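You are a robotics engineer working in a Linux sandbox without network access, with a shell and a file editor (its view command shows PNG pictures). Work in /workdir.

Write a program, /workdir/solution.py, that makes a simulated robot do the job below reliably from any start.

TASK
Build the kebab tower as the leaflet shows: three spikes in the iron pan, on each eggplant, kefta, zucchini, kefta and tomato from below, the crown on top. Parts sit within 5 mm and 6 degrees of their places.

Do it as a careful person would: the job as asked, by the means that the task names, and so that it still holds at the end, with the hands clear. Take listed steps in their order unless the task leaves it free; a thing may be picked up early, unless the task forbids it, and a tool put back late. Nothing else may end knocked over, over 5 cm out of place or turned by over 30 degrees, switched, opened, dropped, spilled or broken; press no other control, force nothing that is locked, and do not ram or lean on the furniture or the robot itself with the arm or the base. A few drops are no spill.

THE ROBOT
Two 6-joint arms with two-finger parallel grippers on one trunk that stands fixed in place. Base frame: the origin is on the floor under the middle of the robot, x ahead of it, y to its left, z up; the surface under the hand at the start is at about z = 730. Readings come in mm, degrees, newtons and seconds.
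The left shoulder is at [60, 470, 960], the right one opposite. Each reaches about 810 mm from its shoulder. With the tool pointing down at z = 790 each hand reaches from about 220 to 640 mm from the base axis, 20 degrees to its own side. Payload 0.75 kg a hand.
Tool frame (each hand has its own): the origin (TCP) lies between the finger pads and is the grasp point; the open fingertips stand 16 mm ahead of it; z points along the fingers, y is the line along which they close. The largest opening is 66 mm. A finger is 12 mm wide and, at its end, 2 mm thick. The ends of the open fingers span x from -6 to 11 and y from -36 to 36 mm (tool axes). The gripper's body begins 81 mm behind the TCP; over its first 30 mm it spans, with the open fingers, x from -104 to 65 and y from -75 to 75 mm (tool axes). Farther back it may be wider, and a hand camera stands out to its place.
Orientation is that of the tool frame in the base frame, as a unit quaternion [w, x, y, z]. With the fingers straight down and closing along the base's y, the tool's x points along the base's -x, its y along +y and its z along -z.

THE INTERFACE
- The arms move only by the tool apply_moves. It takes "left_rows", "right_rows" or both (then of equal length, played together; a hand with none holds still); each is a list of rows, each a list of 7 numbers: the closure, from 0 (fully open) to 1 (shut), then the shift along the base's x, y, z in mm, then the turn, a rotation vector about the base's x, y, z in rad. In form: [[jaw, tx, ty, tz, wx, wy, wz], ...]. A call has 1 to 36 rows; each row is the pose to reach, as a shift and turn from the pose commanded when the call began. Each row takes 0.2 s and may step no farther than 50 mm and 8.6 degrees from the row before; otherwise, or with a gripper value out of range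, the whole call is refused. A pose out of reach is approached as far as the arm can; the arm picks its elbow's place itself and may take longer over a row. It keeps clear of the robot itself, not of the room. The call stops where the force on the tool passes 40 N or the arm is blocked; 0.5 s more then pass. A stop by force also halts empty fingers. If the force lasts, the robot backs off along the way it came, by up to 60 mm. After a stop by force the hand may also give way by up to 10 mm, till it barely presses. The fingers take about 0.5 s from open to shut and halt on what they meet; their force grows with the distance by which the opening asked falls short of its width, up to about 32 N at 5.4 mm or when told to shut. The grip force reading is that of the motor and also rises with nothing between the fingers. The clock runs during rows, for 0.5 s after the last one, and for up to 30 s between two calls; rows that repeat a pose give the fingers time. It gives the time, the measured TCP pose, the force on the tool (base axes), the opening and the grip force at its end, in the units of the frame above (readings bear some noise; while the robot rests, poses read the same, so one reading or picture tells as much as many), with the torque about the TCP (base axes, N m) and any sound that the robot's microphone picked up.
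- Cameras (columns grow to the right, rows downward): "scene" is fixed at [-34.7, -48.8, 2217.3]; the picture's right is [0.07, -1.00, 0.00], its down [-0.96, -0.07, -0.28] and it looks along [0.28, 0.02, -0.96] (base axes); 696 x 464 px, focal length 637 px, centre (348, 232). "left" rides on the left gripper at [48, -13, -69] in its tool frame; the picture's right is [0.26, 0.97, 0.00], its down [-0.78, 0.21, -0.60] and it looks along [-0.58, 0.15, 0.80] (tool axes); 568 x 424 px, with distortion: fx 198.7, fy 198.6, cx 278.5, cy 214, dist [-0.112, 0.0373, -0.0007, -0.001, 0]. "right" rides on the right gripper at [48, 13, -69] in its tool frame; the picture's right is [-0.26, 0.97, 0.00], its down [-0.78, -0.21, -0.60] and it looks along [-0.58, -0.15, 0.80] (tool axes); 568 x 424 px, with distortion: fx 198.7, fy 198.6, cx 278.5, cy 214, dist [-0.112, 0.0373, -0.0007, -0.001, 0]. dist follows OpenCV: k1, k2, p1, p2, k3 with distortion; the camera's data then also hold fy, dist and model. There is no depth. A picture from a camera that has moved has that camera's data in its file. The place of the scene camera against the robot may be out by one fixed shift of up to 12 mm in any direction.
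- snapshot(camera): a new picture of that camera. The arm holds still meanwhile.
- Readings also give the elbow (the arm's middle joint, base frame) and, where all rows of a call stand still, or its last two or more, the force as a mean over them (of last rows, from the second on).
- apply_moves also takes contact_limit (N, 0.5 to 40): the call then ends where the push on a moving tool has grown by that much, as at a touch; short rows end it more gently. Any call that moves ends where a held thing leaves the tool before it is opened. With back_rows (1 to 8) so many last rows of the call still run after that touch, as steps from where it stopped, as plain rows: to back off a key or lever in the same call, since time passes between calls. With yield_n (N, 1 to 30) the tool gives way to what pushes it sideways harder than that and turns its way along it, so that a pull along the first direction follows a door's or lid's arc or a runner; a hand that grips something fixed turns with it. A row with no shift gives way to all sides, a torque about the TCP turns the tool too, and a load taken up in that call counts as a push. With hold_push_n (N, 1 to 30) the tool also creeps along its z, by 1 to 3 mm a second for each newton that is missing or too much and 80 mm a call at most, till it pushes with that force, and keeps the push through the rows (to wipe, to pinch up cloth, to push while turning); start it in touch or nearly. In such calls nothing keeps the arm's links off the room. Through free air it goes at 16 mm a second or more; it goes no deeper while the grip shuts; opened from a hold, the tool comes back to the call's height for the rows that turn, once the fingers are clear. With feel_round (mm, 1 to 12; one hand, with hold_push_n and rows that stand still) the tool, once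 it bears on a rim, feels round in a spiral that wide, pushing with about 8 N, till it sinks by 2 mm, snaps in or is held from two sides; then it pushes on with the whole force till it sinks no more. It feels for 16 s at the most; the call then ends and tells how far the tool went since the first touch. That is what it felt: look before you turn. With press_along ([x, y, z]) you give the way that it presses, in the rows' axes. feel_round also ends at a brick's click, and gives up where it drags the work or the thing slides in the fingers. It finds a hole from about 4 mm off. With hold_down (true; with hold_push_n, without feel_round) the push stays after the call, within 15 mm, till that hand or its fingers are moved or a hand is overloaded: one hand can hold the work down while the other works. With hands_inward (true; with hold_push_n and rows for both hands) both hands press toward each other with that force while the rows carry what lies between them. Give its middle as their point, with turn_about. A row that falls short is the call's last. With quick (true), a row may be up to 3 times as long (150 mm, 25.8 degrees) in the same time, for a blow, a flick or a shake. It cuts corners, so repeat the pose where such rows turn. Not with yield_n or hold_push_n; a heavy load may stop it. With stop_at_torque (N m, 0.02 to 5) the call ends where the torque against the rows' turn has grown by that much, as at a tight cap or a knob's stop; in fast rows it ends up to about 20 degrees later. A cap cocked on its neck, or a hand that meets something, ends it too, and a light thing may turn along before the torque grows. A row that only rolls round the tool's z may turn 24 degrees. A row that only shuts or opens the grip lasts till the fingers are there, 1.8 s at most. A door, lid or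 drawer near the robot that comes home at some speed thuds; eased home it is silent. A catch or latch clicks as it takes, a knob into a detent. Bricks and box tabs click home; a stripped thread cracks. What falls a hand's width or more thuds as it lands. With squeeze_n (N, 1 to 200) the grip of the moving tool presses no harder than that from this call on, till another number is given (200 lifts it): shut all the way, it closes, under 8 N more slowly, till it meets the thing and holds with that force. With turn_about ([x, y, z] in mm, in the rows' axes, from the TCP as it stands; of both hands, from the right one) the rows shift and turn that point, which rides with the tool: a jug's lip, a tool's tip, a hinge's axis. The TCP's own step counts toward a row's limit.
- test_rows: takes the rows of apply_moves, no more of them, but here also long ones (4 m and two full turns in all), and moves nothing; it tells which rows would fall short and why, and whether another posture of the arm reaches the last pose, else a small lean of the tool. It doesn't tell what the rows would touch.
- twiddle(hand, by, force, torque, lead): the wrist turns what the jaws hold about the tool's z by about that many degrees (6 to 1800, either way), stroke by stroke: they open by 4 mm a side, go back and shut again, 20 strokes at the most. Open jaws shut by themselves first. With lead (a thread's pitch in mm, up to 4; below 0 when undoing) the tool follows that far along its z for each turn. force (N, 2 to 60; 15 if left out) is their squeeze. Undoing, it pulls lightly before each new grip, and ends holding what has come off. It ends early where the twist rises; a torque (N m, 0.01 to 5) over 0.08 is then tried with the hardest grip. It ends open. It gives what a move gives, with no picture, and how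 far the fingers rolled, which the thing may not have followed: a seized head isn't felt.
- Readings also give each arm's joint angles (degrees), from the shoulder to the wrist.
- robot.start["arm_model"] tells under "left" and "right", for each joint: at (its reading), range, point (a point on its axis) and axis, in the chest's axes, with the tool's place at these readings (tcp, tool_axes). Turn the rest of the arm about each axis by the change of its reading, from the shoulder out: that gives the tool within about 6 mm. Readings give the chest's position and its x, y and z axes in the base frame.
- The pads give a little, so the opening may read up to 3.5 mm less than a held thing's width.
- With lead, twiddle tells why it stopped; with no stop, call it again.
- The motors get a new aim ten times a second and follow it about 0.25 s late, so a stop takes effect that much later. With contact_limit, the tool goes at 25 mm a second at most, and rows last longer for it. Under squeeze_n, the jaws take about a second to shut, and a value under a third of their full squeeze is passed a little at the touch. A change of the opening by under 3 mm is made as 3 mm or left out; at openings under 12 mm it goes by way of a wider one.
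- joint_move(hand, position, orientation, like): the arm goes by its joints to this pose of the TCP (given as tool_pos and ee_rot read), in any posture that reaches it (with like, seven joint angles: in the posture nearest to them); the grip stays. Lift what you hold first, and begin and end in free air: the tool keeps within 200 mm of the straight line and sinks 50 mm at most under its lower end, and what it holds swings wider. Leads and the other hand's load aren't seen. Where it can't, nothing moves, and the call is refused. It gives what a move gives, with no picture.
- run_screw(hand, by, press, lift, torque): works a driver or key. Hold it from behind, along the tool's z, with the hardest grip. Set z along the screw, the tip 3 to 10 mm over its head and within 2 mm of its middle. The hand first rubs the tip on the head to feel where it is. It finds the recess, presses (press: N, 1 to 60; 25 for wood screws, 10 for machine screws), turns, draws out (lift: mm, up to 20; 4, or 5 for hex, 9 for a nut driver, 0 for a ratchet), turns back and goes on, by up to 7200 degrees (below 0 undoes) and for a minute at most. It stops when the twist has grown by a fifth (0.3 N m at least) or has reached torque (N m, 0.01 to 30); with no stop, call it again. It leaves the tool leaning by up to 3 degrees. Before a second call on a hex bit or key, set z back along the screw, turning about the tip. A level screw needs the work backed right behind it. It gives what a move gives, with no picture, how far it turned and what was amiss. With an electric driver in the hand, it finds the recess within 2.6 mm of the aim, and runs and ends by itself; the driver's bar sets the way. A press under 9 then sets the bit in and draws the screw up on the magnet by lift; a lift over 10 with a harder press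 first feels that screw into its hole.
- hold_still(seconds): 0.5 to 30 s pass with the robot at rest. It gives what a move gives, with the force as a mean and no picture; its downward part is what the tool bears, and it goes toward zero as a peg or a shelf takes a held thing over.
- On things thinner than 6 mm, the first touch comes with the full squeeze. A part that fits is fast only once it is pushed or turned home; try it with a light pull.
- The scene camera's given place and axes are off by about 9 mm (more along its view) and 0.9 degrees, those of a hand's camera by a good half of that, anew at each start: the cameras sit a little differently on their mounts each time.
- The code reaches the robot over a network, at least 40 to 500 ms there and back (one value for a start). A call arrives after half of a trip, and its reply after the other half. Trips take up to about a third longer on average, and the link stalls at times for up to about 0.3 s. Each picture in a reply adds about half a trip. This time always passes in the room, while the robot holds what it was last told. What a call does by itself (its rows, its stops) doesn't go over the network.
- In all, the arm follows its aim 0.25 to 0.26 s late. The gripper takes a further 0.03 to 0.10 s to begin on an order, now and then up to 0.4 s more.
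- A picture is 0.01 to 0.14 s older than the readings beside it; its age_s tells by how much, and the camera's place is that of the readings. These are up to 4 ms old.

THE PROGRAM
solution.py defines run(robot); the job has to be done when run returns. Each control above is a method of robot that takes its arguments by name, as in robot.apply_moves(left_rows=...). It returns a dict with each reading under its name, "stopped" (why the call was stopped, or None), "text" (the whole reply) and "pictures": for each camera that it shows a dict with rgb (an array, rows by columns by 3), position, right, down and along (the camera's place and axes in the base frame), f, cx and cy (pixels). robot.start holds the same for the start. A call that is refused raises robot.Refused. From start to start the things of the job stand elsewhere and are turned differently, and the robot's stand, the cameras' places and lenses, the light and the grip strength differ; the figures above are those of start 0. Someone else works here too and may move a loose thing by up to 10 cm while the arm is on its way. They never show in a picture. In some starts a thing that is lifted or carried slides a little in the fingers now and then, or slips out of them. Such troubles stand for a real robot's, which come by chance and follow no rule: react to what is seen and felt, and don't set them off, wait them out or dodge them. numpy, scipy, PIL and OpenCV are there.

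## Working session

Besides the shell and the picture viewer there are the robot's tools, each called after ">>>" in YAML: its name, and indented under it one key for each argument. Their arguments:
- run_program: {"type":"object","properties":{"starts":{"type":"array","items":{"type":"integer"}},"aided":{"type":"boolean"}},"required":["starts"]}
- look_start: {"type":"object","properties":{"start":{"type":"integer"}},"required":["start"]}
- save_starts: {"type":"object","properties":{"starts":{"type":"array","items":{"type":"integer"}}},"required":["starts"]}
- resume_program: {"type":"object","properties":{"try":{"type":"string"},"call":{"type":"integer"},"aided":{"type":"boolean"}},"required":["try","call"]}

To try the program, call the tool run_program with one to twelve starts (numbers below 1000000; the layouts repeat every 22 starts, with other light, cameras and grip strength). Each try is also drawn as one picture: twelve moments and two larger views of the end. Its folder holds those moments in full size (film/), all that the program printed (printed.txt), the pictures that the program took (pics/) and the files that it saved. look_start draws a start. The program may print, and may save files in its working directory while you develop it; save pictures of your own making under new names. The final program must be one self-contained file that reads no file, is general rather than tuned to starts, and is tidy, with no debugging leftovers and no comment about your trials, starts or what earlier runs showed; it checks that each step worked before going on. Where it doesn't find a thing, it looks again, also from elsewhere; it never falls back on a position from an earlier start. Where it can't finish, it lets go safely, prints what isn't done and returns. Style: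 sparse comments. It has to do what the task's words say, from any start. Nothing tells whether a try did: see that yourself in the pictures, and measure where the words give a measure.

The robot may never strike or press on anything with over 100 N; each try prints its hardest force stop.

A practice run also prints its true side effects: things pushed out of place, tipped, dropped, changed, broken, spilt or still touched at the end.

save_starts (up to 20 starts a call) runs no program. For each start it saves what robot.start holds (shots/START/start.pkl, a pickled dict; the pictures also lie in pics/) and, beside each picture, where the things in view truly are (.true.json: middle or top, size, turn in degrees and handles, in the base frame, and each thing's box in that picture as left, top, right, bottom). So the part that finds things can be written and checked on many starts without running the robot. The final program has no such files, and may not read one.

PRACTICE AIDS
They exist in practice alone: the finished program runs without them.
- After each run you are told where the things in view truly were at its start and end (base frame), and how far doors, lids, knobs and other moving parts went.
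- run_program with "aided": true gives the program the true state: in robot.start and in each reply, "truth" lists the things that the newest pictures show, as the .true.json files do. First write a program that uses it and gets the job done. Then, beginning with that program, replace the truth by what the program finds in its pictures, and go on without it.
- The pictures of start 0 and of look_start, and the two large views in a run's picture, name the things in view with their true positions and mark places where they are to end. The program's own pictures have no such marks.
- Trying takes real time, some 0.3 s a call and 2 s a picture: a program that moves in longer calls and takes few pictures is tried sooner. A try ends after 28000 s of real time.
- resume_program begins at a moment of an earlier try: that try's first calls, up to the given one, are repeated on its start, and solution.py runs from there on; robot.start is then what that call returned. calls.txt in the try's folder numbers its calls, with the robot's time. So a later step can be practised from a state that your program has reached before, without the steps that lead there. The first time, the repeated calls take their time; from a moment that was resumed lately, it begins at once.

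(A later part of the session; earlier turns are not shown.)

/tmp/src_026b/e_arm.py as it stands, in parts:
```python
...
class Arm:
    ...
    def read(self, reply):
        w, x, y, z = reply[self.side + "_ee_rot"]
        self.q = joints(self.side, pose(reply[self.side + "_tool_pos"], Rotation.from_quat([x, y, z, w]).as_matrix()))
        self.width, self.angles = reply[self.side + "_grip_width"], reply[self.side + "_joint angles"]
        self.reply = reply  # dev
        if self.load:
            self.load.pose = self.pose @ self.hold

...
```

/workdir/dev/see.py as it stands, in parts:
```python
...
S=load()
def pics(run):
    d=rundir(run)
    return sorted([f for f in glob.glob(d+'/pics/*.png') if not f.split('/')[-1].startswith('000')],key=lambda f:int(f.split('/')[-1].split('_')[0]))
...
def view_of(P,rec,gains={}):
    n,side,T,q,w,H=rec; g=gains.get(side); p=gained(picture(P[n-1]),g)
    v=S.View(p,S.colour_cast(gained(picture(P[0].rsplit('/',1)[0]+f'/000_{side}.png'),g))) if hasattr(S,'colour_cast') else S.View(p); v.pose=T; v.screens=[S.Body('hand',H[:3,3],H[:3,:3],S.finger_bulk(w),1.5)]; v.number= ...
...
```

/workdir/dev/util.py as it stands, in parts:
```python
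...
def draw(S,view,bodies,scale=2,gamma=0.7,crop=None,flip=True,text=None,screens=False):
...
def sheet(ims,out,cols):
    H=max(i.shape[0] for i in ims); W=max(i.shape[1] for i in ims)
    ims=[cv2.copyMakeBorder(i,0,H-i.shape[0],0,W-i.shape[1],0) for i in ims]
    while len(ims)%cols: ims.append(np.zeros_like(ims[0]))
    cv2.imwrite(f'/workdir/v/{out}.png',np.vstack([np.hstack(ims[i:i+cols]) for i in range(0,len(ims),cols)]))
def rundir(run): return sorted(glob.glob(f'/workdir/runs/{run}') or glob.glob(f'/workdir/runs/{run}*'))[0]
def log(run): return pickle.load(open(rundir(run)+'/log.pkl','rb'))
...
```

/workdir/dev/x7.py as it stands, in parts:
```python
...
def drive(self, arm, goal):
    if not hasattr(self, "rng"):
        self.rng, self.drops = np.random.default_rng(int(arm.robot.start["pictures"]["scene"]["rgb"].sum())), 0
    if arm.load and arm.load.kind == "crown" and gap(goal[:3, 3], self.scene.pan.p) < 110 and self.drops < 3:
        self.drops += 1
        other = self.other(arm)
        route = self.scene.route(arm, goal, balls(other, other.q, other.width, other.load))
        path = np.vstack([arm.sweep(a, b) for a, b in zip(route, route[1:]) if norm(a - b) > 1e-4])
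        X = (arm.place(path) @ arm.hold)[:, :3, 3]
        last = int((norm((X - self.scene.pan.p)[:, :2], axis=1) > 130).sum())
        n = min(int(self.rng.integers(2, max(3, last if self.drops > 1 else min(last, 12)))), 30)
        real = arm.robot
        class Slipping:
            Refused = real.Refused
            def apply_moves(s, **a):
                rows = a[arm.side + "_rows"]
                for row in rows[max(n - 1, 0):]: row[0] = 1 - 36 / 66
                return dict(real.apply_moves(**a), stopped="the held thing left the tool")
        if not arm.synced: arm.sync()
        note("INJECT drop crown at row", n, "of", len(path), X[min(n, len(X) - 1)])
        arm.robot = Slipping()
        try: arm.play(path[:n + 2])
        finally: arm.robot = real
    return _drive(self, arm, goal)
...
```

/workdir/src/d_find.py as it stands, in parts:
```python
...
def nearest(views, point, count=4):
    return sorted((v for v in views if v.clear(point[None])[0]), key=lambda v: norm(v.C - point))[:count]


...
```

>>> run_program:
  starts: [0,1,2,3,4,5,6,7,19,20]
  aided: false

```text
start 0: the program ran to its end; ended at 949 s after 434 calls; force stops 0; side effects: none; picture: runs/030_start0/film.png
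truly, at the start (base frame, mm): iron drip pan middle [496.0, 5.0, 745.0], turned -81.0 degrees; steel spike middle [571.0, -156.0, 820.0], turned -81.0 degrees; steel spike middle [579.0, -211.0, 820.0], turned -81.0 degrees; steel spike middle [588.0, -265.0, 820.0], turned -81.0 degrees; eggplant round middle [303.0, 396.0, 746.0], turned 58.0 degrees; eggplant round middle [320.0, 110.0, 741.0], turned -89.0 degrees; eggplant round middle [365.0, 247.0, 749.0], turned 28.0 degrees; kefta patty middle [293.0, -132.0, 746.0], turned 128.0 degrees; kefta patty middle [352.0, -449.0, 742.0], turned 75.0 degrees; kefta patty middle [333.0, -47.0, 742.0], turned -134.0 degrees; zucchini round middle [479.0, 328.0, 748.0], turned -91.0 degrees; zucchini round middle [635.0, 355.0, 740.0], turned -5.0 degrees; zucchini round middle [278.0, 25.0, 740.0], turned 161.0 degrees; kefta patty middle [269.0, -271.0, 742.0], turned 27.0 degrees; kefta patty middle [473.0, -423.0, 742.0], turned -164.0 degrees; kefta patty middle [342.0, -338.0, 750.0], turned -169.0 degrees
truly, at the end (base frame, mm): iron drip pan middle [496.0, 5.0, 745.0], turned -81.0 degrees; steel spike middle [546.0, 13.0, 826.0], turned -34.0 degrees; steel spike middle [465.0, 44.0, 826.0], turned -26.0 degrees; steel spike middle [478.0, -41.0, 826.0], turned -57.0 degrees; eggplant round middle [303.0, 396.0, 746.0], turned 58.0 degrees; eggplant round middle [320.0, 110.0, 741.0], turned -89.0 degrees; eggplant round middle [365.0, 247.0, 749.0], turned 28.0 degrees; kefta patty middle [293.0, -132.0, 746.0], turned 128.0 degrees; kefta patty middle [352.0, -449.0, 742.0], turned 75.0 degrees; kefta patty middle [333.0, -47.0, 742.0], turned -134.0 degrees; zucchini round middle [479.0, 328.0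, 748.0], turned -91.0 degrees; zucchini round middle [635.0, 355.0, 740.0], turned -5.0 degrees; zucchini round middle [278.0, 25.0, 740.0], turned 161.0 degrees; kefta patty middle [269.0, -271.0, 742.0], turned 27.0 degrees; kefta patty middle [473.0, -423.0, 742.0], turned -164.0 degrees; kefta patty middle [342.0, -338.0, 750.0], turned -169.0 degrees
Trying again, since the right arm stopped short (the held thing left the tool).
Trying again, since the right arm stopped short (the held thing left the tool).
Trying again, since the right arm stopped short (the held thing left the tool).
Trying again, since no crown is to be seen.
Trying again, since no crown is to be seen.
Trying again, since no crown is to be seen.
Trying again, since no crown is to be seen.
Trying again, since no crown is to be seen.
Trying again, since no crown is to be seen.
Trying again, since no crown is to be seen.
Not done: no crown is to be seen. Still to be fitted: 1 crown, 3 eggplant, 3 zucchini, 6 kefta, 3 tomato

start 1: the program ran to its end; ended at 678 s after 296 calls; force stops 0; side effects: none; picture: runs/030_start1/film.png
truly, at the start (base frame, mm): iron drip pan middle [479.0, 25.0, 745.0], turned -89.0 degrees; steel spike middle [543.0, -139.0, 820.0], turned -99.0 degrees; steel spike middle [535.0, -193.0, 820.0], turned -99.0 degrees; steel spike middle [527.0, -248.0, 820.0], turned -99.0 degrees; eggplant round middle [273.0, 401.0, 741.0], turned -132.0 degrees; eggplant round middle [366.0, 238.0, 749.0], turned 97.0 degrees; eggplant round middle [536.0, 263.0, 749.0], turned 41.0 degrees; kefta patty middle [429.0, -313.0, 750.0], turned -3.0 degrees; kefta patty middle [364.0, -460.0, 742.0], turned -84.0 degrees; kefta patty middle [711.0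, -238.0, 742.0], turned 138.0 degrees; zucchini round middle [682.0, 311.0, 740.0], turned -46.0 degrees; zucchini round middle [270.0, 238.0, 740.0], turned -172.0 degrees; zucchini round middle [323.0, 87.0, 740.0], turned 173.0 degrees; kefta patty middle [293.0, 2.0, 742.0], turned 11.0 degrees; kefta patty middle [322.0, -67.0, 742.0], turned -77.0 degrees; kefta patty middle [465.0, -440.0, 742.0], turned -145.0 degrees
truly, at the end (base frame, mm): iron drip pan middle [479.0, 25.0, 745.0], turned -89.0 degrees; steel spike middle [529.0, 26.0, 826.0], turned -39.0 degrees; steel spike middle [453.0, 68.0, 826.0], turned -27.0 degrees; steel spike middle [454.0, -19.0, 826.0], turned -80.0 degrees; eggplant round middle [273.0, 401.0, 741.0], turned -132.0 degrees; eggplant round middle [366.0, 238.0, 749.0], turned 97.0 degrees; kefta patty middle [429.0, -313.0, 750.0], turned -3.0 degrees; kefta patty middle [364.0, -460.0, 742.0], turned -84.0 degrees; kefta patty middle [714.0, -237.0, 742.0], turned 139.0 degrees; zucchini round middle [682.0, 311.0, 740.0], turned -46.0 degrees; zucchini round middle [270.0, 238.0, 740.0], turned -172.0 degrees; zucchini round middle [323.0, 87.0, 740.0], turned 173.0 degrees; kefta patty middle [293.0, 2.0, 742.0], turned 11.0 degrees; kefta patty middle [322.0, -67.0, 742.0], turned -77.0 degrees; kefta patty middle [465.0, -440.0, 742.0], turned -145.0 degrees; small tomato middle [529.0, 411.0, 745.0], turned -74.0 degrees
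Trying again, since the right arm stopped short (the held thing left the tool).
Trying again, since the right arm stopped short (the held thing left the tool).
Trying again, since the right arm stopped short (the held thing left the tool).
Trying again, since the crown is not where it was.
The tower is built.

start 2: the program ran to its end; ended at 933 s after 409 calls; force stops 0; side effects: none; picture: runs/030_start2/film.png
truly, at the start (base frame, mm): iron drip pan middle [480.0, 10.0, 745.0], turned -90.0 degrees; steel spike middle [567.0, -148.0, 820.0], turned -98.0 degrees; steel spike middle [560.0, -202.0, 820.0], turned -98.0 degrees; eggplant round middle [420.0, 223.0, 749.0], turned -175.0 degrees; eggplant round middle [326.0, 174.0, 741.0], turned 4.0 degrees; eggplant round middle [330.0, -21.0, 741.0], turned 43.0 degrees; kefta patty middle [327.0, 71.0, 742.0], turned 97.0 degrees; kefta patty middle [297.0, -273.0, 748.0], turned 151.0 degrees; kefta patty middle [396.0, -384.0, 746.0], turned -4.0 degrees; zucchini round middle [635.0, 98.0, 740.0], turned -109.0 degrees; zucchini round middle [497.0, 269.0, 748.0], turned 28.0 degrees; zucchini round middle [473.0, 440.0, 740.0], turned 77.0 degrees; kefta patty middle [267.0, -184.0, 742.0], turned 81.0 degrees; kefta patty middle [481.0, -370.0, 747.0], turned -95.0 degrees; kefta patty middle [484.0, -271.0, 747.0], turned 155.0 degrees; small tomato middle [287.0, 429.0, 745.0], turned 158.0 degrees
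truly, at the end (base frame, mm): iron drip pan middle [480.0, 10.0, 745.0], turned -90.0 degrees; steel spike middle [530.0, 10.0, 826.0], turned -43.0 degrees; steel spike middle [455.0, 53.0, 826.0], turned -30.0 degrees; steel spike middle [455.0, -33.0, 826.0], turned -74.0 degrees; eggplant round middle [420.0, 223.0, 749.0], turned -175.0 degrees; eggplant round middle [326.0, 174.0, 741.0], turned 4.0 degrees; eggplant round middle [330.0, -21.0, 741.0], turned 43.0 degrees; kefta patty middle [327.0, 71.0, 742.0], turned 97.0 degrees; kefta patty middle [297.0, -273.0, 748.0], turned 151.0 degrees; kefta patty middle [396.0, -384.0, 746.0], turned -4.0 degrees; zucchini round middle [635.0, 98.0, 740.0], turned -109.0 degrees; zucchini round middle [497.0, 269.0, 748.0], turned 28.0 degrees; zucchini round middle [473.0, 440.0, 740.0], turned 77.0 degrees; kefta patty middle [267.0, -184.0, 742.0], turned 81.0 degrees; kefta patty middle [481.0, -370.0, 747.0], turned -95.0 degrees; kefta patty middle [484.0, -271.0, 747.0], turned 155.0 degrees
Trying again, since the right arm stopped short (the held thing left the tool).
Trying again, since the right arm stopped short (the held thing left the tool).
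Trying again, since the crown is not where it was.
Trying again, since the crown is not where it was.
Trying again, since the crown is not where it was.
Trying again, since the crown is not where it was.
Trying again, since the crown is not where it was.
Trying again, since the crown was not gripped.
Trying again, since the crown is not where it was.
Trying again, since no crown is to be seen.
Not done: no crown is to be seen. Still to be fitted: 1 crown, 3 eggplant, 3 zucchini, 6 kefta, 3 tomato

start 3: the program ran to its end; ended at 610 s after 277 calls; force stops 0; side effects: none; picture: runs/030_start3/film.png
truly, at the start (base frame, mm): iron drip pan middle [553.0, 5.0, 745.0], turned -94.0 degrees; steel spike middle [587.0, -142.0, 820.0], turned -79.0 degrees; steel spike middle [598.0, -196.0, 820.0], turned -79.0 degrees; steel spike middle [608.0, -250.0, 820.0], turned -79.0 degrees; eggplant round middle [358.0, 58.0, 741.0], turned 112.0 degrees; eggplant round middle [506.0, 318.0, 749.0], turned 161.0 degrees; eggplant round middle [317.0, 312.0, 741.0], turned 75.0 degrees; kefta patty middle [340.0, -28.0, 742.0], turned 96.0 degrees; kefta patty middle [416.0, -452.0, 742.0], turned 141.0 degrees; kefta patty middle [347.0, -257.0, 748.0], turned -52.0 degrees; zucchini round middle [666.0, 147.0, 740.0], turned -180.0 degrees; zucchini round middle [614.0, 434.0, 740.0], turned -17.0 degrees; zucchini round middle [459.0, 151.0, 748.0], turned -57.0 degrees; kefta patty middle [479.0, -324.0, 750.0], turned -4.0 degrees; kefta patty middle [347.0, -103.0, 742.0], turned -144.0 degrees; kefta patty middle [544.0, -418.0, 742.0], turned 121.0 degrees
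truly, at the end (base frame, mm): iron drip pan middle [552.0, 5.0, 745.0], turned -94.0 degrees; steel spike middle [602.0, 1.0, 826.0], turned -43.0 degrees; steel spike middle [530.0, 49.0, 826.0], turned -27.0 degrees; steel spike middle [525.0, -37.0, 826.0], turned -64.0 degrees; eggplant round middle [358.0, 58.0, 741.0], turned 112.0 degrees; eggplant round middle [506.0, 318.0, 749.0], turned 161.0 degrees; eggplant round middle [317.0, 312.0, 741.0], turned 75.0 degrees; kefta patty middle [340.0, -28.0, 742.0], turned 96.0 degrees; kefta patty middle [416.0, -452.0, 742.0], turned 141.0 degrees; kefta patty middle [347.0, -257.0, 748.0], turned -52.0 degrees; zucchini round middle [666.0, 147.0, 740.0], turned -180.0 degrees; zucchini round middle [614.0, 434.0, 740.0], turned -17.0 degrees; zucchini round middle [459.0, 151.0, 748.0], turned -57.0 degrees; kefta patty middle [479.0, -324.0, 750.0], turned -4.0 degrees; kefta patty middle [347.0, -103.0, 742.0], turned -144.0 degrees; kefta patty middle [544.0, -418.0, 742.0], turned 121.0 degrees
Trying again, since the right arm stopped short (the held thing left the tool).
Trying again, since the right arm stopped short (the held thing left the tool).
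Trying again, since the right arm stopped short (the held thing left the tool).
The tower is built.

start 4: the program ran to its end; ended at 1134 s after 430 calls; force stops 0; side effects: none; picture: runs/030_start4/film.png
truly, at the start (base frame, mm): iron drip pan middle [505.0, 15.0, 745.0], turned -98.0 degrees; steel spike middle [548.0, -148.0, 820.0], turned -90.0 degrees; steel spike middle [548.0, -203.0, 820.0], turned -90.0 degrees; steel spike middle [549.0, -258.0, 820.0], turned -90.0 degrees; eggplant round middle [397.0, 289.0, 749.0], turned 2.0 degrees; eggplant round middle [438.0, 190.0, 749.0], turned 33.0 degrees; eggplant round middle [292.0, 129.0, 744.0], turned 121.0 degrees; kefta patty middle [276.0, -300.0, 742.0], turned 61.0 degrees; kefta patty middle [664.0, -299.0, 742.0], turned 104.0 degrees; kefta patty middle [531.0, -358.0, 742.0], turned 84.0 degrees; zucchini round middle [443.0, 397.0, 745.0], turned 173.0 degrees; zucchini round middle [338.0, 431.0, 740.0], turned -56.0 degrees; zucchini round middle [276.0, 250.0, 740.0], turned 84.0 degrees; kefta patty middle [342.0, 44.0, 742.0], turned 130.0 degrees; kefta patty middle [326.0, -50.0, 742.0], turned -94.0 degrees; kefta patty middle [637.0, -186.0, 742.0], turned -11.0 degrees
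truly, at the end (base frame, mm): iron drip pan middle [505.0, 15.0, 745.0], turned -98.0 degrees; steel spike middle [486.0, 61.0, 826.0], turned -49.0 degrees; steel spike middle [555.0, 8.0, 826.0], turned -48.0 degrees; steel spike middle [474.0, -25.0, 826.0], turned -77.0 degrees; eggplant round middle [397.0, 289.0, 749.0], turned 2.0 degrees; eggplant round middle [438.0, 190.0, 749.0], turned 33.0 degrees; eggplant round middle [292.0, 129.0, 744.0], turned 121.0 degrees; kefta patty middle [276.0, -300.0, 742.0], turned 61.0 degrees; kefta patty middle [664.0, -299.0, 742.0], turned 104.0 degrees; kefta patty middle [533.0, -354.0, 742.0], turned 84.0 degrees; zucchini round middle [443.0, 397.0, 745.0], turned 173.0 degrees; zucchini round middle [338.0, 431.0, 740.0], turned -56.0 degrees; zucchini round middle [276.0, 250.0, 740.0], turned 84.0 degrees; kefta patty middle [342.0, 44.0, 742.0], turned 130.0 degrees; kefta patty middle [326.0, -50.0, 742.0], turned -94.0 degrees; kefta patty middle [637.0, -186.0, 742.0], turned -11.0 degrees
Trying again, since the right arm stopped short (the held thing left the tool).
Trying again, since the crown is not where it was.
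Trying again, since the crown is not where it was.
Trying again, since the crown is not where it was.
Trying again, since the crown is not where it was.
Trying again, since the crown is not where it was.
Trying again, since the crown is not where it was.
Trying again, since the crown is not where it was.
Trying again, since the crown is not where it was.
Trying again, since the crown is not where it was.
Not done: the crown is not where it was. Still to be fitted: 1 crown, 3 eggplant, 3 zucchini, 6 kefta, 3 tomato

start 5: the program ran to its end; ended at 622 s after 263 calls; force stops 0; side effects: none; picture: runs/030_start5/film.png
truly, at the start (base frame, mm): iron drip pan middle [539.0, -3.0, 745.0], turned -86.0 degrees; steel spike middle [486.0, -172.0, 820.0], turned -88.0 degrees; steel spike middle [488.0, -227.0, 820.0], turned -88.0 degrees; steel spike middle [491.0, -282.0, 820.0], turned -88.0 degrees; eggplant round middle [301.0, 281.0, 741.0], turned -29.0 degrees; eggplant round middle [313.0, 74.0, 741.0], turned 109.0 degrees; eggplant round middle [603.0, 438.0, 741.0], turned -39.0 degrees; kefta patty middle [282.0, -138.0, 747.0], turned -38.0 degrees; kefta patty middle [282.0, -262.0, 750.0], turned -141.0 degrees; kefta patty middle [279.0, -335.0, 750.0], turned -152.0 degrees; zucchini round middle [390.0, 354.0, 748.0], turned 72.0 degrees; zucchini round middle [508.0, 333.0, 748.0], turned -41.0 degrees; zucchini round middle [269.0, -13.0, 740.0], turned 83.0 degrees; kefta patty middle [337.0, -30.0, 742.0], turned 171.0 degrees; kefta patty middle [384.0, -319.0, 750.0], turned -74.0 degrees; kefta patty middle [645.0, -316.0, 742.0], turned 159.0 degrees
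truly, at the end (base frame, mm): iron drip pan middle [539.0, -3.0, 745.0], turned -86.0 degrees; steel spike middle [589.0, 0.0, 826.0], turned -19.0 degrees; steel spike middle [511.0, 38.0, 826.0], turned -9.0 degrees; steel spike middle [517.0, -48.0, 826.0], turned -57.0 degrees; eggplant round middle [301.0, 281.0, 741.0], turned -29.0 degrees; eggplant round middle [313.0, 74.0, 741.0], turned 109.0 degrees; eggplant round middle [603.0, 438.0, 741.0], turned -39.0 degrees; kefta patty middle [282.0, -138.0, 747.0], turned -38.0 degrees; kefta patty middle [282.0, -262.0, 750.0], turned -141.0 degrees; kefta patty middle [279.0, -335.0, 750.0], turned -152.0 degrees; zucchini round middle [390.0, 354.0, 748.0], turned 72.0 degrees; zucchini round middle [508.0, 333.0, 748.0], turned -41.0 degrees; zucchini round middle [269.0, -13.0, 740.0], turned 83.0 degrees; kefta patty middle [337.0, -30.0, 742.0], turned 171.0 degrees; kefta patty middle [384.0, -319.0, 750.0], turned -74.0 degrees; kefta patty middle [622.0, -337.0, 742.0], turned 151.0 degrees
Trying again, since the right arm stopped short (the held thing left the tool).
Trying again, since the right arm stopped short (the held thing left the tool).
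Trying again, since the right arm stopped short (the held thing left the tool).
The tower is built.

start 6: the program ran to its end; ended at 1077 s after 434 calls; force stops 0; side effects: none; picture: runs/030_start6/film.png
truly, at the start (base frame, mm): iron drip pan middle [480.0, -90.0, 745.0], turned -90.0 degrees; steel spike middle [538.0, -266.0, 820.0], turned -89.0 degrees; steel spike middle [539.0, -321.0, 820.0], turned -89.0 degrees; steel spike middle [540.0, -376.0, 820.0], turned -89.0 degrees; eggplant round middle [308.0, 292.0, 746.0], turned 147.0 degrees; eggplant round middle [484.0, 81.0, 749.0], turned -72.0 degrees; eggplant round middle [304.0, 56.0, 749.0], turned -1.0 degrees; kefta patty middle [369.0, -419.0, 750.0], turned 71.0 degrees; kefta patty middle [542.0, -560.0, 742.0], turned -70.0 degrees; kefta patty middle [287.0, -465.0, 745.0], turned -169.0 degrees; zucchini round middle [416.0, 226.0, 748.0], turned -178.0 degrees; zucchini round middle [643.0, 328.0, 740.0], turned -38.0 degrees; zucchini round middle [628.0, -84.0, 740.0], turned 23.0 degrees; kefta patty middle [612.0, -267.0, 742.0], turned 0.0 degrees; kefta patty middle [305.0, -183.0, 742.0], turned -40.0 degrees; kefta patty middle [530.0, -469.0, 742.0], turned 156.0 degrees
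truly, at the end (base frame, mm): iron drip pan middle [480.0, -90.0, 745.0], turned -90.0 degrees; steel spike middle [530.0, -90.0, 826.0], turned -41.0 degrees; steel spike middle [455.0, -47.0, 826.0], turned -23.0 degrees; steel spike middle [455.0, -133.0, 826.0], turned -60.0 degrees; eggplant round middle [308.0, 292.0, 746.0], turned 147.0 degrees; eggplant round middle [484.0, 81.0, 749.0], turned -72.0 degrees; eggplant round middle [304.0, 56.0, 749.0], turned -1.0 degrees; kefta patty middle [369.0, -419.0, 750.0], turned 71.0 degrees; kefta patty middle [542.0, -560.0, 742.0], turned -70.0 degrees; kefta patty middle [287.0, -465.0, 745.0], turned -169.0 degrees; zucchini round middle [416.0, 226.0, 748.0], turned -178.0 degrees; zucchini round middle [643.0, 328.0, 740.0], turned -38.0 degrees; zucchini round middle [628.0, -84.0, 740.0], turned 23.0 degrees; kefta patty middle [612.0, -267.0, 742.0], turned 0.0 degrees; kefta patty middle [305.0, -183.0, 742.0], turned -40.0 degrees; kefta patty middle [530.0, -469.0, 742.0], turned 156.0 degrees
Trying again, since the right arm stopped short (the held thing left the tool).
Trying again, since the right arm stopped short (the held thing left the tool).
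Trying again, since the crown is not where it was.
Trying again, since the crown is not where it was.
Trying again, since the crown is not where it was.
Trying again, since the crown is not where it was.
Trying again, since the crown is not where it was.
Trying again, since the crown is not where it was.
Trying again, since the crown is not where it was.
Trying again, since no crown is to be seen.
Not done: no crown is to be seen. Still to be fitted: 1 crown, 3 eggplant, 3 zucchini, 6 kefta, 3 tomato

start 7: the program ran to its end; ended at 683 s after 261 calls; force stops 0; side effects: none; picture: runs/030_start7/film.png
truly, at the start (base frame, mm): iron drip pan middle [521.0, -24.0, 745.0], turned -89.0 degrees; steel spike middle [569.0, -202.0, 820.0], turned -76.0 degrees; steel spike middle [582.0, -255.0, 820.0], turned -76.0 degrees; steel spike middle [595.0, -308.0, 820.0], turned -76.0 degrees; eggplant round middle [619.0, 255.0, 747.0], turned -122.0 degrees; eggplant round middle [395.0, 251.0, 749.0], turned 105.0 degrees; eggplant round middle [347.0, -93.0, 741.0], turned 38.0 degrees; kefta patty middle [350.0, -188.0, 750.0], turned 53.0 degrees; kefta patty middle [483.0, -197.0, 750.0], turned 114.0 degrees; kefta patty middle [520.0, -494.0, 742.0], turned 110.0 degrees; zucchini round middle [371.0, 40.0, 740.0], turned 129.0 degrees; zucchini round middle [365.0, 351.0, 744.0], turned -126.0 degrees; zucchini round middle [458.0, 115.0, 748.0], turned 93.0 degrees; kefta patty middle [501.0, -397.0, 750.0], turned 133.0 degrees; kefta patty middle [352.0, -368.0, 750.0], turned 18.0 degrees; kefta patty middle [679.0, -180.0, 742.0], turned -22.0 degrees
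truly, at the end (base frame, mm): iron drip pan middle [521.0, -24.0, 745.0], turned -89.0 degrees; steel spike middle [571.0, -23.0, 826.0], turned -34.0 degrees; steel spike middle [495.0, 19.0, 826.0], turned -23.0 degrees; steel spike middle [496.0, -67.0, 826.0], turned -53.0 degrees; eggplant round middle [619.0, 255.0, 747.0], turned -122.0 degrees; eggplant round middle [395.0, 251.0, 749.0], turned 105.0 degrees; eggplant round middle [347.0, -93.0, 741.0], turned 38.0 degrees; kefta patty middle [350.0, -188.0, 750.0], turned 53.0 degrees; kefta patty middle [483.0, -197.0, 750.0], turned 114.0 degrees; kefta patty middle [520.0, -494.0, 742.0], turned 110.0 degrees; zucchini round middle [371.0, 40.0, 740.0], turned 129.0 degrees; zucchini round middle [365.0, 351.0, 744.0], turned -126.0 degrees; zucchini round middle [458.0, 115.0, 748.0], turned 93.0 degrees; kefta patty middle [501.0, -397.0, 750.0], turned 133.0 degrees; kefta patty middle [352.0, -368.0, 750.0], turned 18.0 degrees; kefta patty middle [679.0, -180.0, 742.0], turned -22.0 degrees
Trying again, since the right arm stopped short (the held thing left the tool).
Trying again, since the right arm stopped short (the held thing left the tool).
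Trying again, since the right arm stopped short (the held thing left the tool).
The tower is built.

start 19: the program ran to its end; ended at 938 s after 426 calls; force stops 0; side effects: none; picture: runs/030_start19/film.png
truly, at the start (base frame, mm): iron drip pan middle [480.0, -90.0, 745.0], turned -90.0 degrees; steel spike middle [605.0, -279.0, 820.0], turned -99.0 degrees; steel spike middle [596.0, -333.0, 820.0], turned -99.0 degrees; steel spike middle [588.0, -388.0, 820.0], turned -99.0 degrees; eggplant round middle [290.0, 151.0, 745.0], turned -142.0 degrees; eggplant round middle [624.0, 239.0, 741.0], turned 160.0 degrees; eggplant round middle [323.0, 75.0, 749.0], turned -8.0 degrees; kefta patty middle [449.0, -226.0, 750.0], turned -2.0 degrees; kefta patty middle [623.0, -118.0, 742.0], turned -100.0 degrees; kefta patty middle [451.0, -295.0, 750.0], turned -156.0 degrees; zucchini round middle [320.0, -47.0, 740.0], turned 24.0 degrees; zucchini round middle [497.0, 55.0, 748.0], turned -156.0 degrees; zucchini round middle [604.0, 104.0, 740.0], turned 90.0 degrees; kefta patty middle [340.0, -547.0, 742.0], turned -100.0 degrees; kefta patty middle [276.0, -346.0, 742.0], turned -33.0 degrees; kefta patty middle [443.0, -543.0, 742.0], turned -16.0 degrees
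truly, at the end (base frame, mm): iron drip pan middle [480.0, -90.0, 745.0], turned -90.0 degrees; steel spike middle [455.0, -47.0, 826.0], turned -55.0 degrees; steel spike middle [530.0, -90.0, 826.0], turned -57.0 degrees; steel spike middle [455.0, -133.0, 826.0], turned -63.0 degrees; eggplant round middle [290.0, 151.0, 745.0], turned -142.0 degrees; eggplant round middle [624.0, 239.0, 741.0], turned 160.0 degrees; eggplant round middle [323.0, 75.0, 749.0], turned -8.0 degrees; kefta patty middle [449.0, -226.0, 750.0], turned -2.0 degrees; kefta patty middle [623.0, -118.0, 742.0], turned -100.0 degrees; kefta patty middle [451.0, -295.0, 750.0], turned -156.0 degrees; zucchini round middle [320.0, -47.0, 740.0], turned 24.0 degrees; zucchini round middle [497.0, 55.0, 748.0], turned -156.0 degrees; zucchini round middle [604.0, 104.0, 740.0], turned 90.0 degrees; kefta patty middle [340.0, -547.0, 742.0], turned -100.0 degrees; kefta patty middle [276.0, -346.0, 742.0], turned -33.0 degrees; kefta patty middle [443.0, -543.0, 742.0], turned -16.0 degrees
Trying again, since the right arm stopped short (the held thing left the tool).
Trying again, since the right arm stopped short (the held thing left the tool).
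Trying again, since the crown is not where it was.
Trying again, since no crown is to be seen.
Trying again, since no crown is to be seen.
Trying again, since the crown is not where it was.
Trying again, since the crown is not where it was.
Trying again, since no crown is to be seen.
Trying again, since no crown is to be seen.
Trying again, since no crown is to be seen.
Not done: no crown is to be seen. Still to be fitted: 1 crown, 3 eggplant, 3 zucchini, 6 kefta, 3 tomato

start 20: the program ran to its end; ended at 963 s after 421 calls; force stops 0; side effects: none; picture: runs/030_start20/film.png
truly, at the start (base frame, mm): iron drip pan middle [449.0, -103.0, 745.0], turned -91.0 degrees; steel spike middle [544.0, -257.0, 820.0], turned -96.0 degrees; steel spike middle [539.0, -312.0, 820.0], turned -96.0 degrees; steel spike middle [533.0, -367.0, 820.0], turned -96.0 degrees; eggplant round middle [427.0, 293.0, 748.0], turned 2.0 degrees; eggplant round middle [279.0, 202.0, 741.0], turned 144.0 degrees; eggplant round middle [644.0, 247.0, 741.0], turned 142.0 degrees; kefta patty middle [372.0, -562.0, 742.0], turned -86.0 degrees; kefta patty middle [648.0, -337.0, 742.0], turned 49.0 degrees; kefta patty middle [370.0, -487.0, 747.0], turned 79.0 degrees; zucchini round middle [591.0, 336.0, 740.0], turned -43.0 degrees; zucchini round middle [489.0, 155.0, 748.0], turned -91.0 degrees; zucchini round middle [293.0, -8.0, 740.0], turned 131.0 degrees; kefta patty middle [446.0, -309.0, 750.0], turned 173.0 degrees; kefta patty middle [297.0, -169.0, 742.0], turned 91.0 degrees; kefta patty middle [474.0, -452.0, 750.0], turned -63.0 degrees
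truly, at the end (base frame, mm): iron drip pan middle [449.0, -103.0, 745.0], turned -91.0 degrees; steel spike middle [425.0, -59.0, 826.0], turned -65.0 degrees; steel spike middle [499.0, -104.0, 826.0], turned -48.0 degrees; steel spike middle [422.0, -146.0, 826.0], turned -65.0 degrees; eggplant round middle [427.0, 293.0, 748.0], turned 2.0 degrees; eggplant round middle [279.0, 202.0, 741.0], turned 144.0 degrees; eggplant round middle [644.0, 247.0, 741.0], turned 142.0 degrees; kefta patty middle [372.0, -562.0, 742.0], turned -86.0 degrees; kefta patty middle [648.0, -337.0, 742.0], turned 49.0 degrees; kefta patty middle [370.0, -487.0, 747.0], turned 79.0 degrees; zucchini round middle [591.0, 336.0, 740.0], turned -43.0 degrees; zucchini round middle [489.0, 155.0, 748.0], turned -91.0 degrees; zucchini round middle [293.0, -8.0, 740.0], turned 131.0 degrees; kefta patty middle [446.0, -309.0, 750.0], turned 173.0 degrees; kefta patty middle [297.0, -169.0, 742.0], turned 91.0 degrees; kefta patty middle [474.0, -452.0, 750.0], turned -63.0 degrees
Trying again, since the right arm stopped short (the held thing left the tool).
Trying again, since the right arm stopped short (the held thing left the tool).
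Trying again, since no crown is to be seen.
Trying again, since no crown is to be seen.
Trying again, since no crown is to be seen.
Trying again, since no crown is to be seen.
Trying again, since no crown is to be seen.
Trying again, since no crown is to be seen.
Trying again, since no crown is to be seen.
Trying again, since no crown is to be seen.
Not done: no crown is to be seen. Still to be fitted: 1 crown, 3 eggplant, 3 zucchini, 6 kefta, 3 tomato
```

```bash
cd /workdir/dev; for s in 0 1 2 3 4 5 6 7 19 20; do echo -n "$s: "; grep -E "INJECT|found crown" ../runs/030_start$s/notes.txt | head -8 | sed -E 's/\[c[0-9]+ p([0-9]+) [0-9]+s\]/p\1/; s/INJECT drop crown at row/DROP/; s/found crown//; s/\.[0-9]+ / /g; s/\.[0-9]*\]/]/; s/ +/ /g; s/lean [0-9]+ score//' | tr '\n' ';' | cut -c1-330; echo; done
cat > t53.py <<'EOF'
# the last survey of a run: the views nearest to where the crown was let go
from see import *
import re
ims=[]
for run in sys.argv[1:]:
    P=pics(run); x=[x for t,x in log(run) if t=='show' and x['name']=='survey'][-1]; V=[view_of(P,r) for r in x['views']]
    p=np.array([float(v) for v in re.findall(r'INJECT.*\[(.*?)\]',open(rundir(run)+'/notes.txt').read())[-1].split()]); p[2]=745
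    for v in S.nearest(V,p,2): ims.append(draw(S,v,[],1.6,.6,crop=(p,90),text=f'{run} p{v.number}'))
sheet(ims,'a',4)
EOF
python3 t53.py 030_start0 030_start2 030_start4 030_start6 030_start19 030_start20
```

```text
0: p14 [ 638 -429 730]  0.88;p50 DROP 6 of 23 [ 631 -332 799];p64 [ 641 -374 730]  0.85;p67 DROP 7 of 23 [ 631 -315 822];p81 [ 642 -354 731]  0.86;p84 DROP 16 of 36 [ 604 -208 881];

1: p14 [ 629 -476 728 ]  0.87;p50 DROP 11 of 32 [ 642 -346 843];p64 [ 658. -392 728]  0.86;p67 DROP 13 of 30 [ 637 -234 889];p81 [ 652 -293 728]  0.82;p84 DROP 11 of 27 [ 635 -225 910];p98 [ 653 -280 727]  0.83;p113 [ 587 -335 730]  0.85;

2: p14 [ 604 -416 730]  0.89;p50 DROP 6 of 25 [ 612 -308 815];p64 [ 610 -365 729]  0.88;p67 DROP 7 of 23 [ 602 -216 836];p81 [ 609 -267 730]  0.55;p96 [ 610 -266 730]  0.5;p111 [ 611 -266 730]  0.58;p126 [ 610 -267 730]  0.59;

3: p14 [ 718 -350 732]  0.87;p50 DROP 9 of 24 [ 664 -161 853];p64 [ 693 -219. 732]  0.85;p67 DROP 6 of 21 [ 669 -172 829];p81 [ 690 -212 731. ]  0.79;p84 DROP 5 of 23 [ 685 -211 898];p98 [ 693 -205 733 ]  0.84;

4: p14 [ 482 -464 730]  0.89;p51 DROP 10 of 36 [ 512 -420 813];p65 [ 516 -430 730]  0.6;p80 [ 515 -431 729]  0.62;p95 [ 516 -435 731]  0.64;p110 [ 517 -431 730]  0.55;p125 [ 515 -430 730]  0.68;p140 [ 515 -430 730]  0.59;

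5: p14 [ 632 -427 731]  0.89;p51 DROP 6 of 26 [ 643 -344 807 ];p65 [ 649 -384 730]  0.87;p68 DROP 12 of 27 [ 635 -211 870];p82 [ 659 -276 730]  0.85;p85 DROP 7 of 22 [ 650 -211 839];p99 [ 659 -254. 730 ]  0.86;

6: p14 [ 716 -448 730]  0.86;p50 DROP 5 of 29 [ 718 -445 853];p64 [ 718 -448 730]  0.89;p67 DROP 15 of 27 [ 585 -173 916];p81 [ 610 -175 733]  0.6;p96 [ 614 -174 730]  0.51;p111 [ 608 -174 730]  0.55;p126 [ 613 -175 732]  0.55;

7: p14 [ 734 -464. 729]  0.86;p50 DROP 9 of 32 [ 691 -355 809];p64 [ 705 -380 729]  0.85;p67 DROP 2 of 24 [ 706 -380 823];p81 [ 700 -378 728]  0.87;p84 DROP 4 of 34 [ 701 -379 875];p98 [ 701 -379 728]  0.87;

19: p14 [ 644 -564 728]  0.86;p50 DROP 3 of 27 [ 650 -530 786];p64 [ 645 -560 728]  0.87;p67 DROP 12 of 27 [ 612 -268 882 ];p81 [ 654 -357 731]  0.54;p124 [ 651 -362 730]  0.53;p139 [ 655 -356 731]  0.55;

20: p14 [ 484 -598 730]  0.83;p50 DROP 3 of 45 [ 486 -584 779];p64 [ 484 -594 732]  0.87;p67 DROP 14 of 29 [ 549 -300 890];
```

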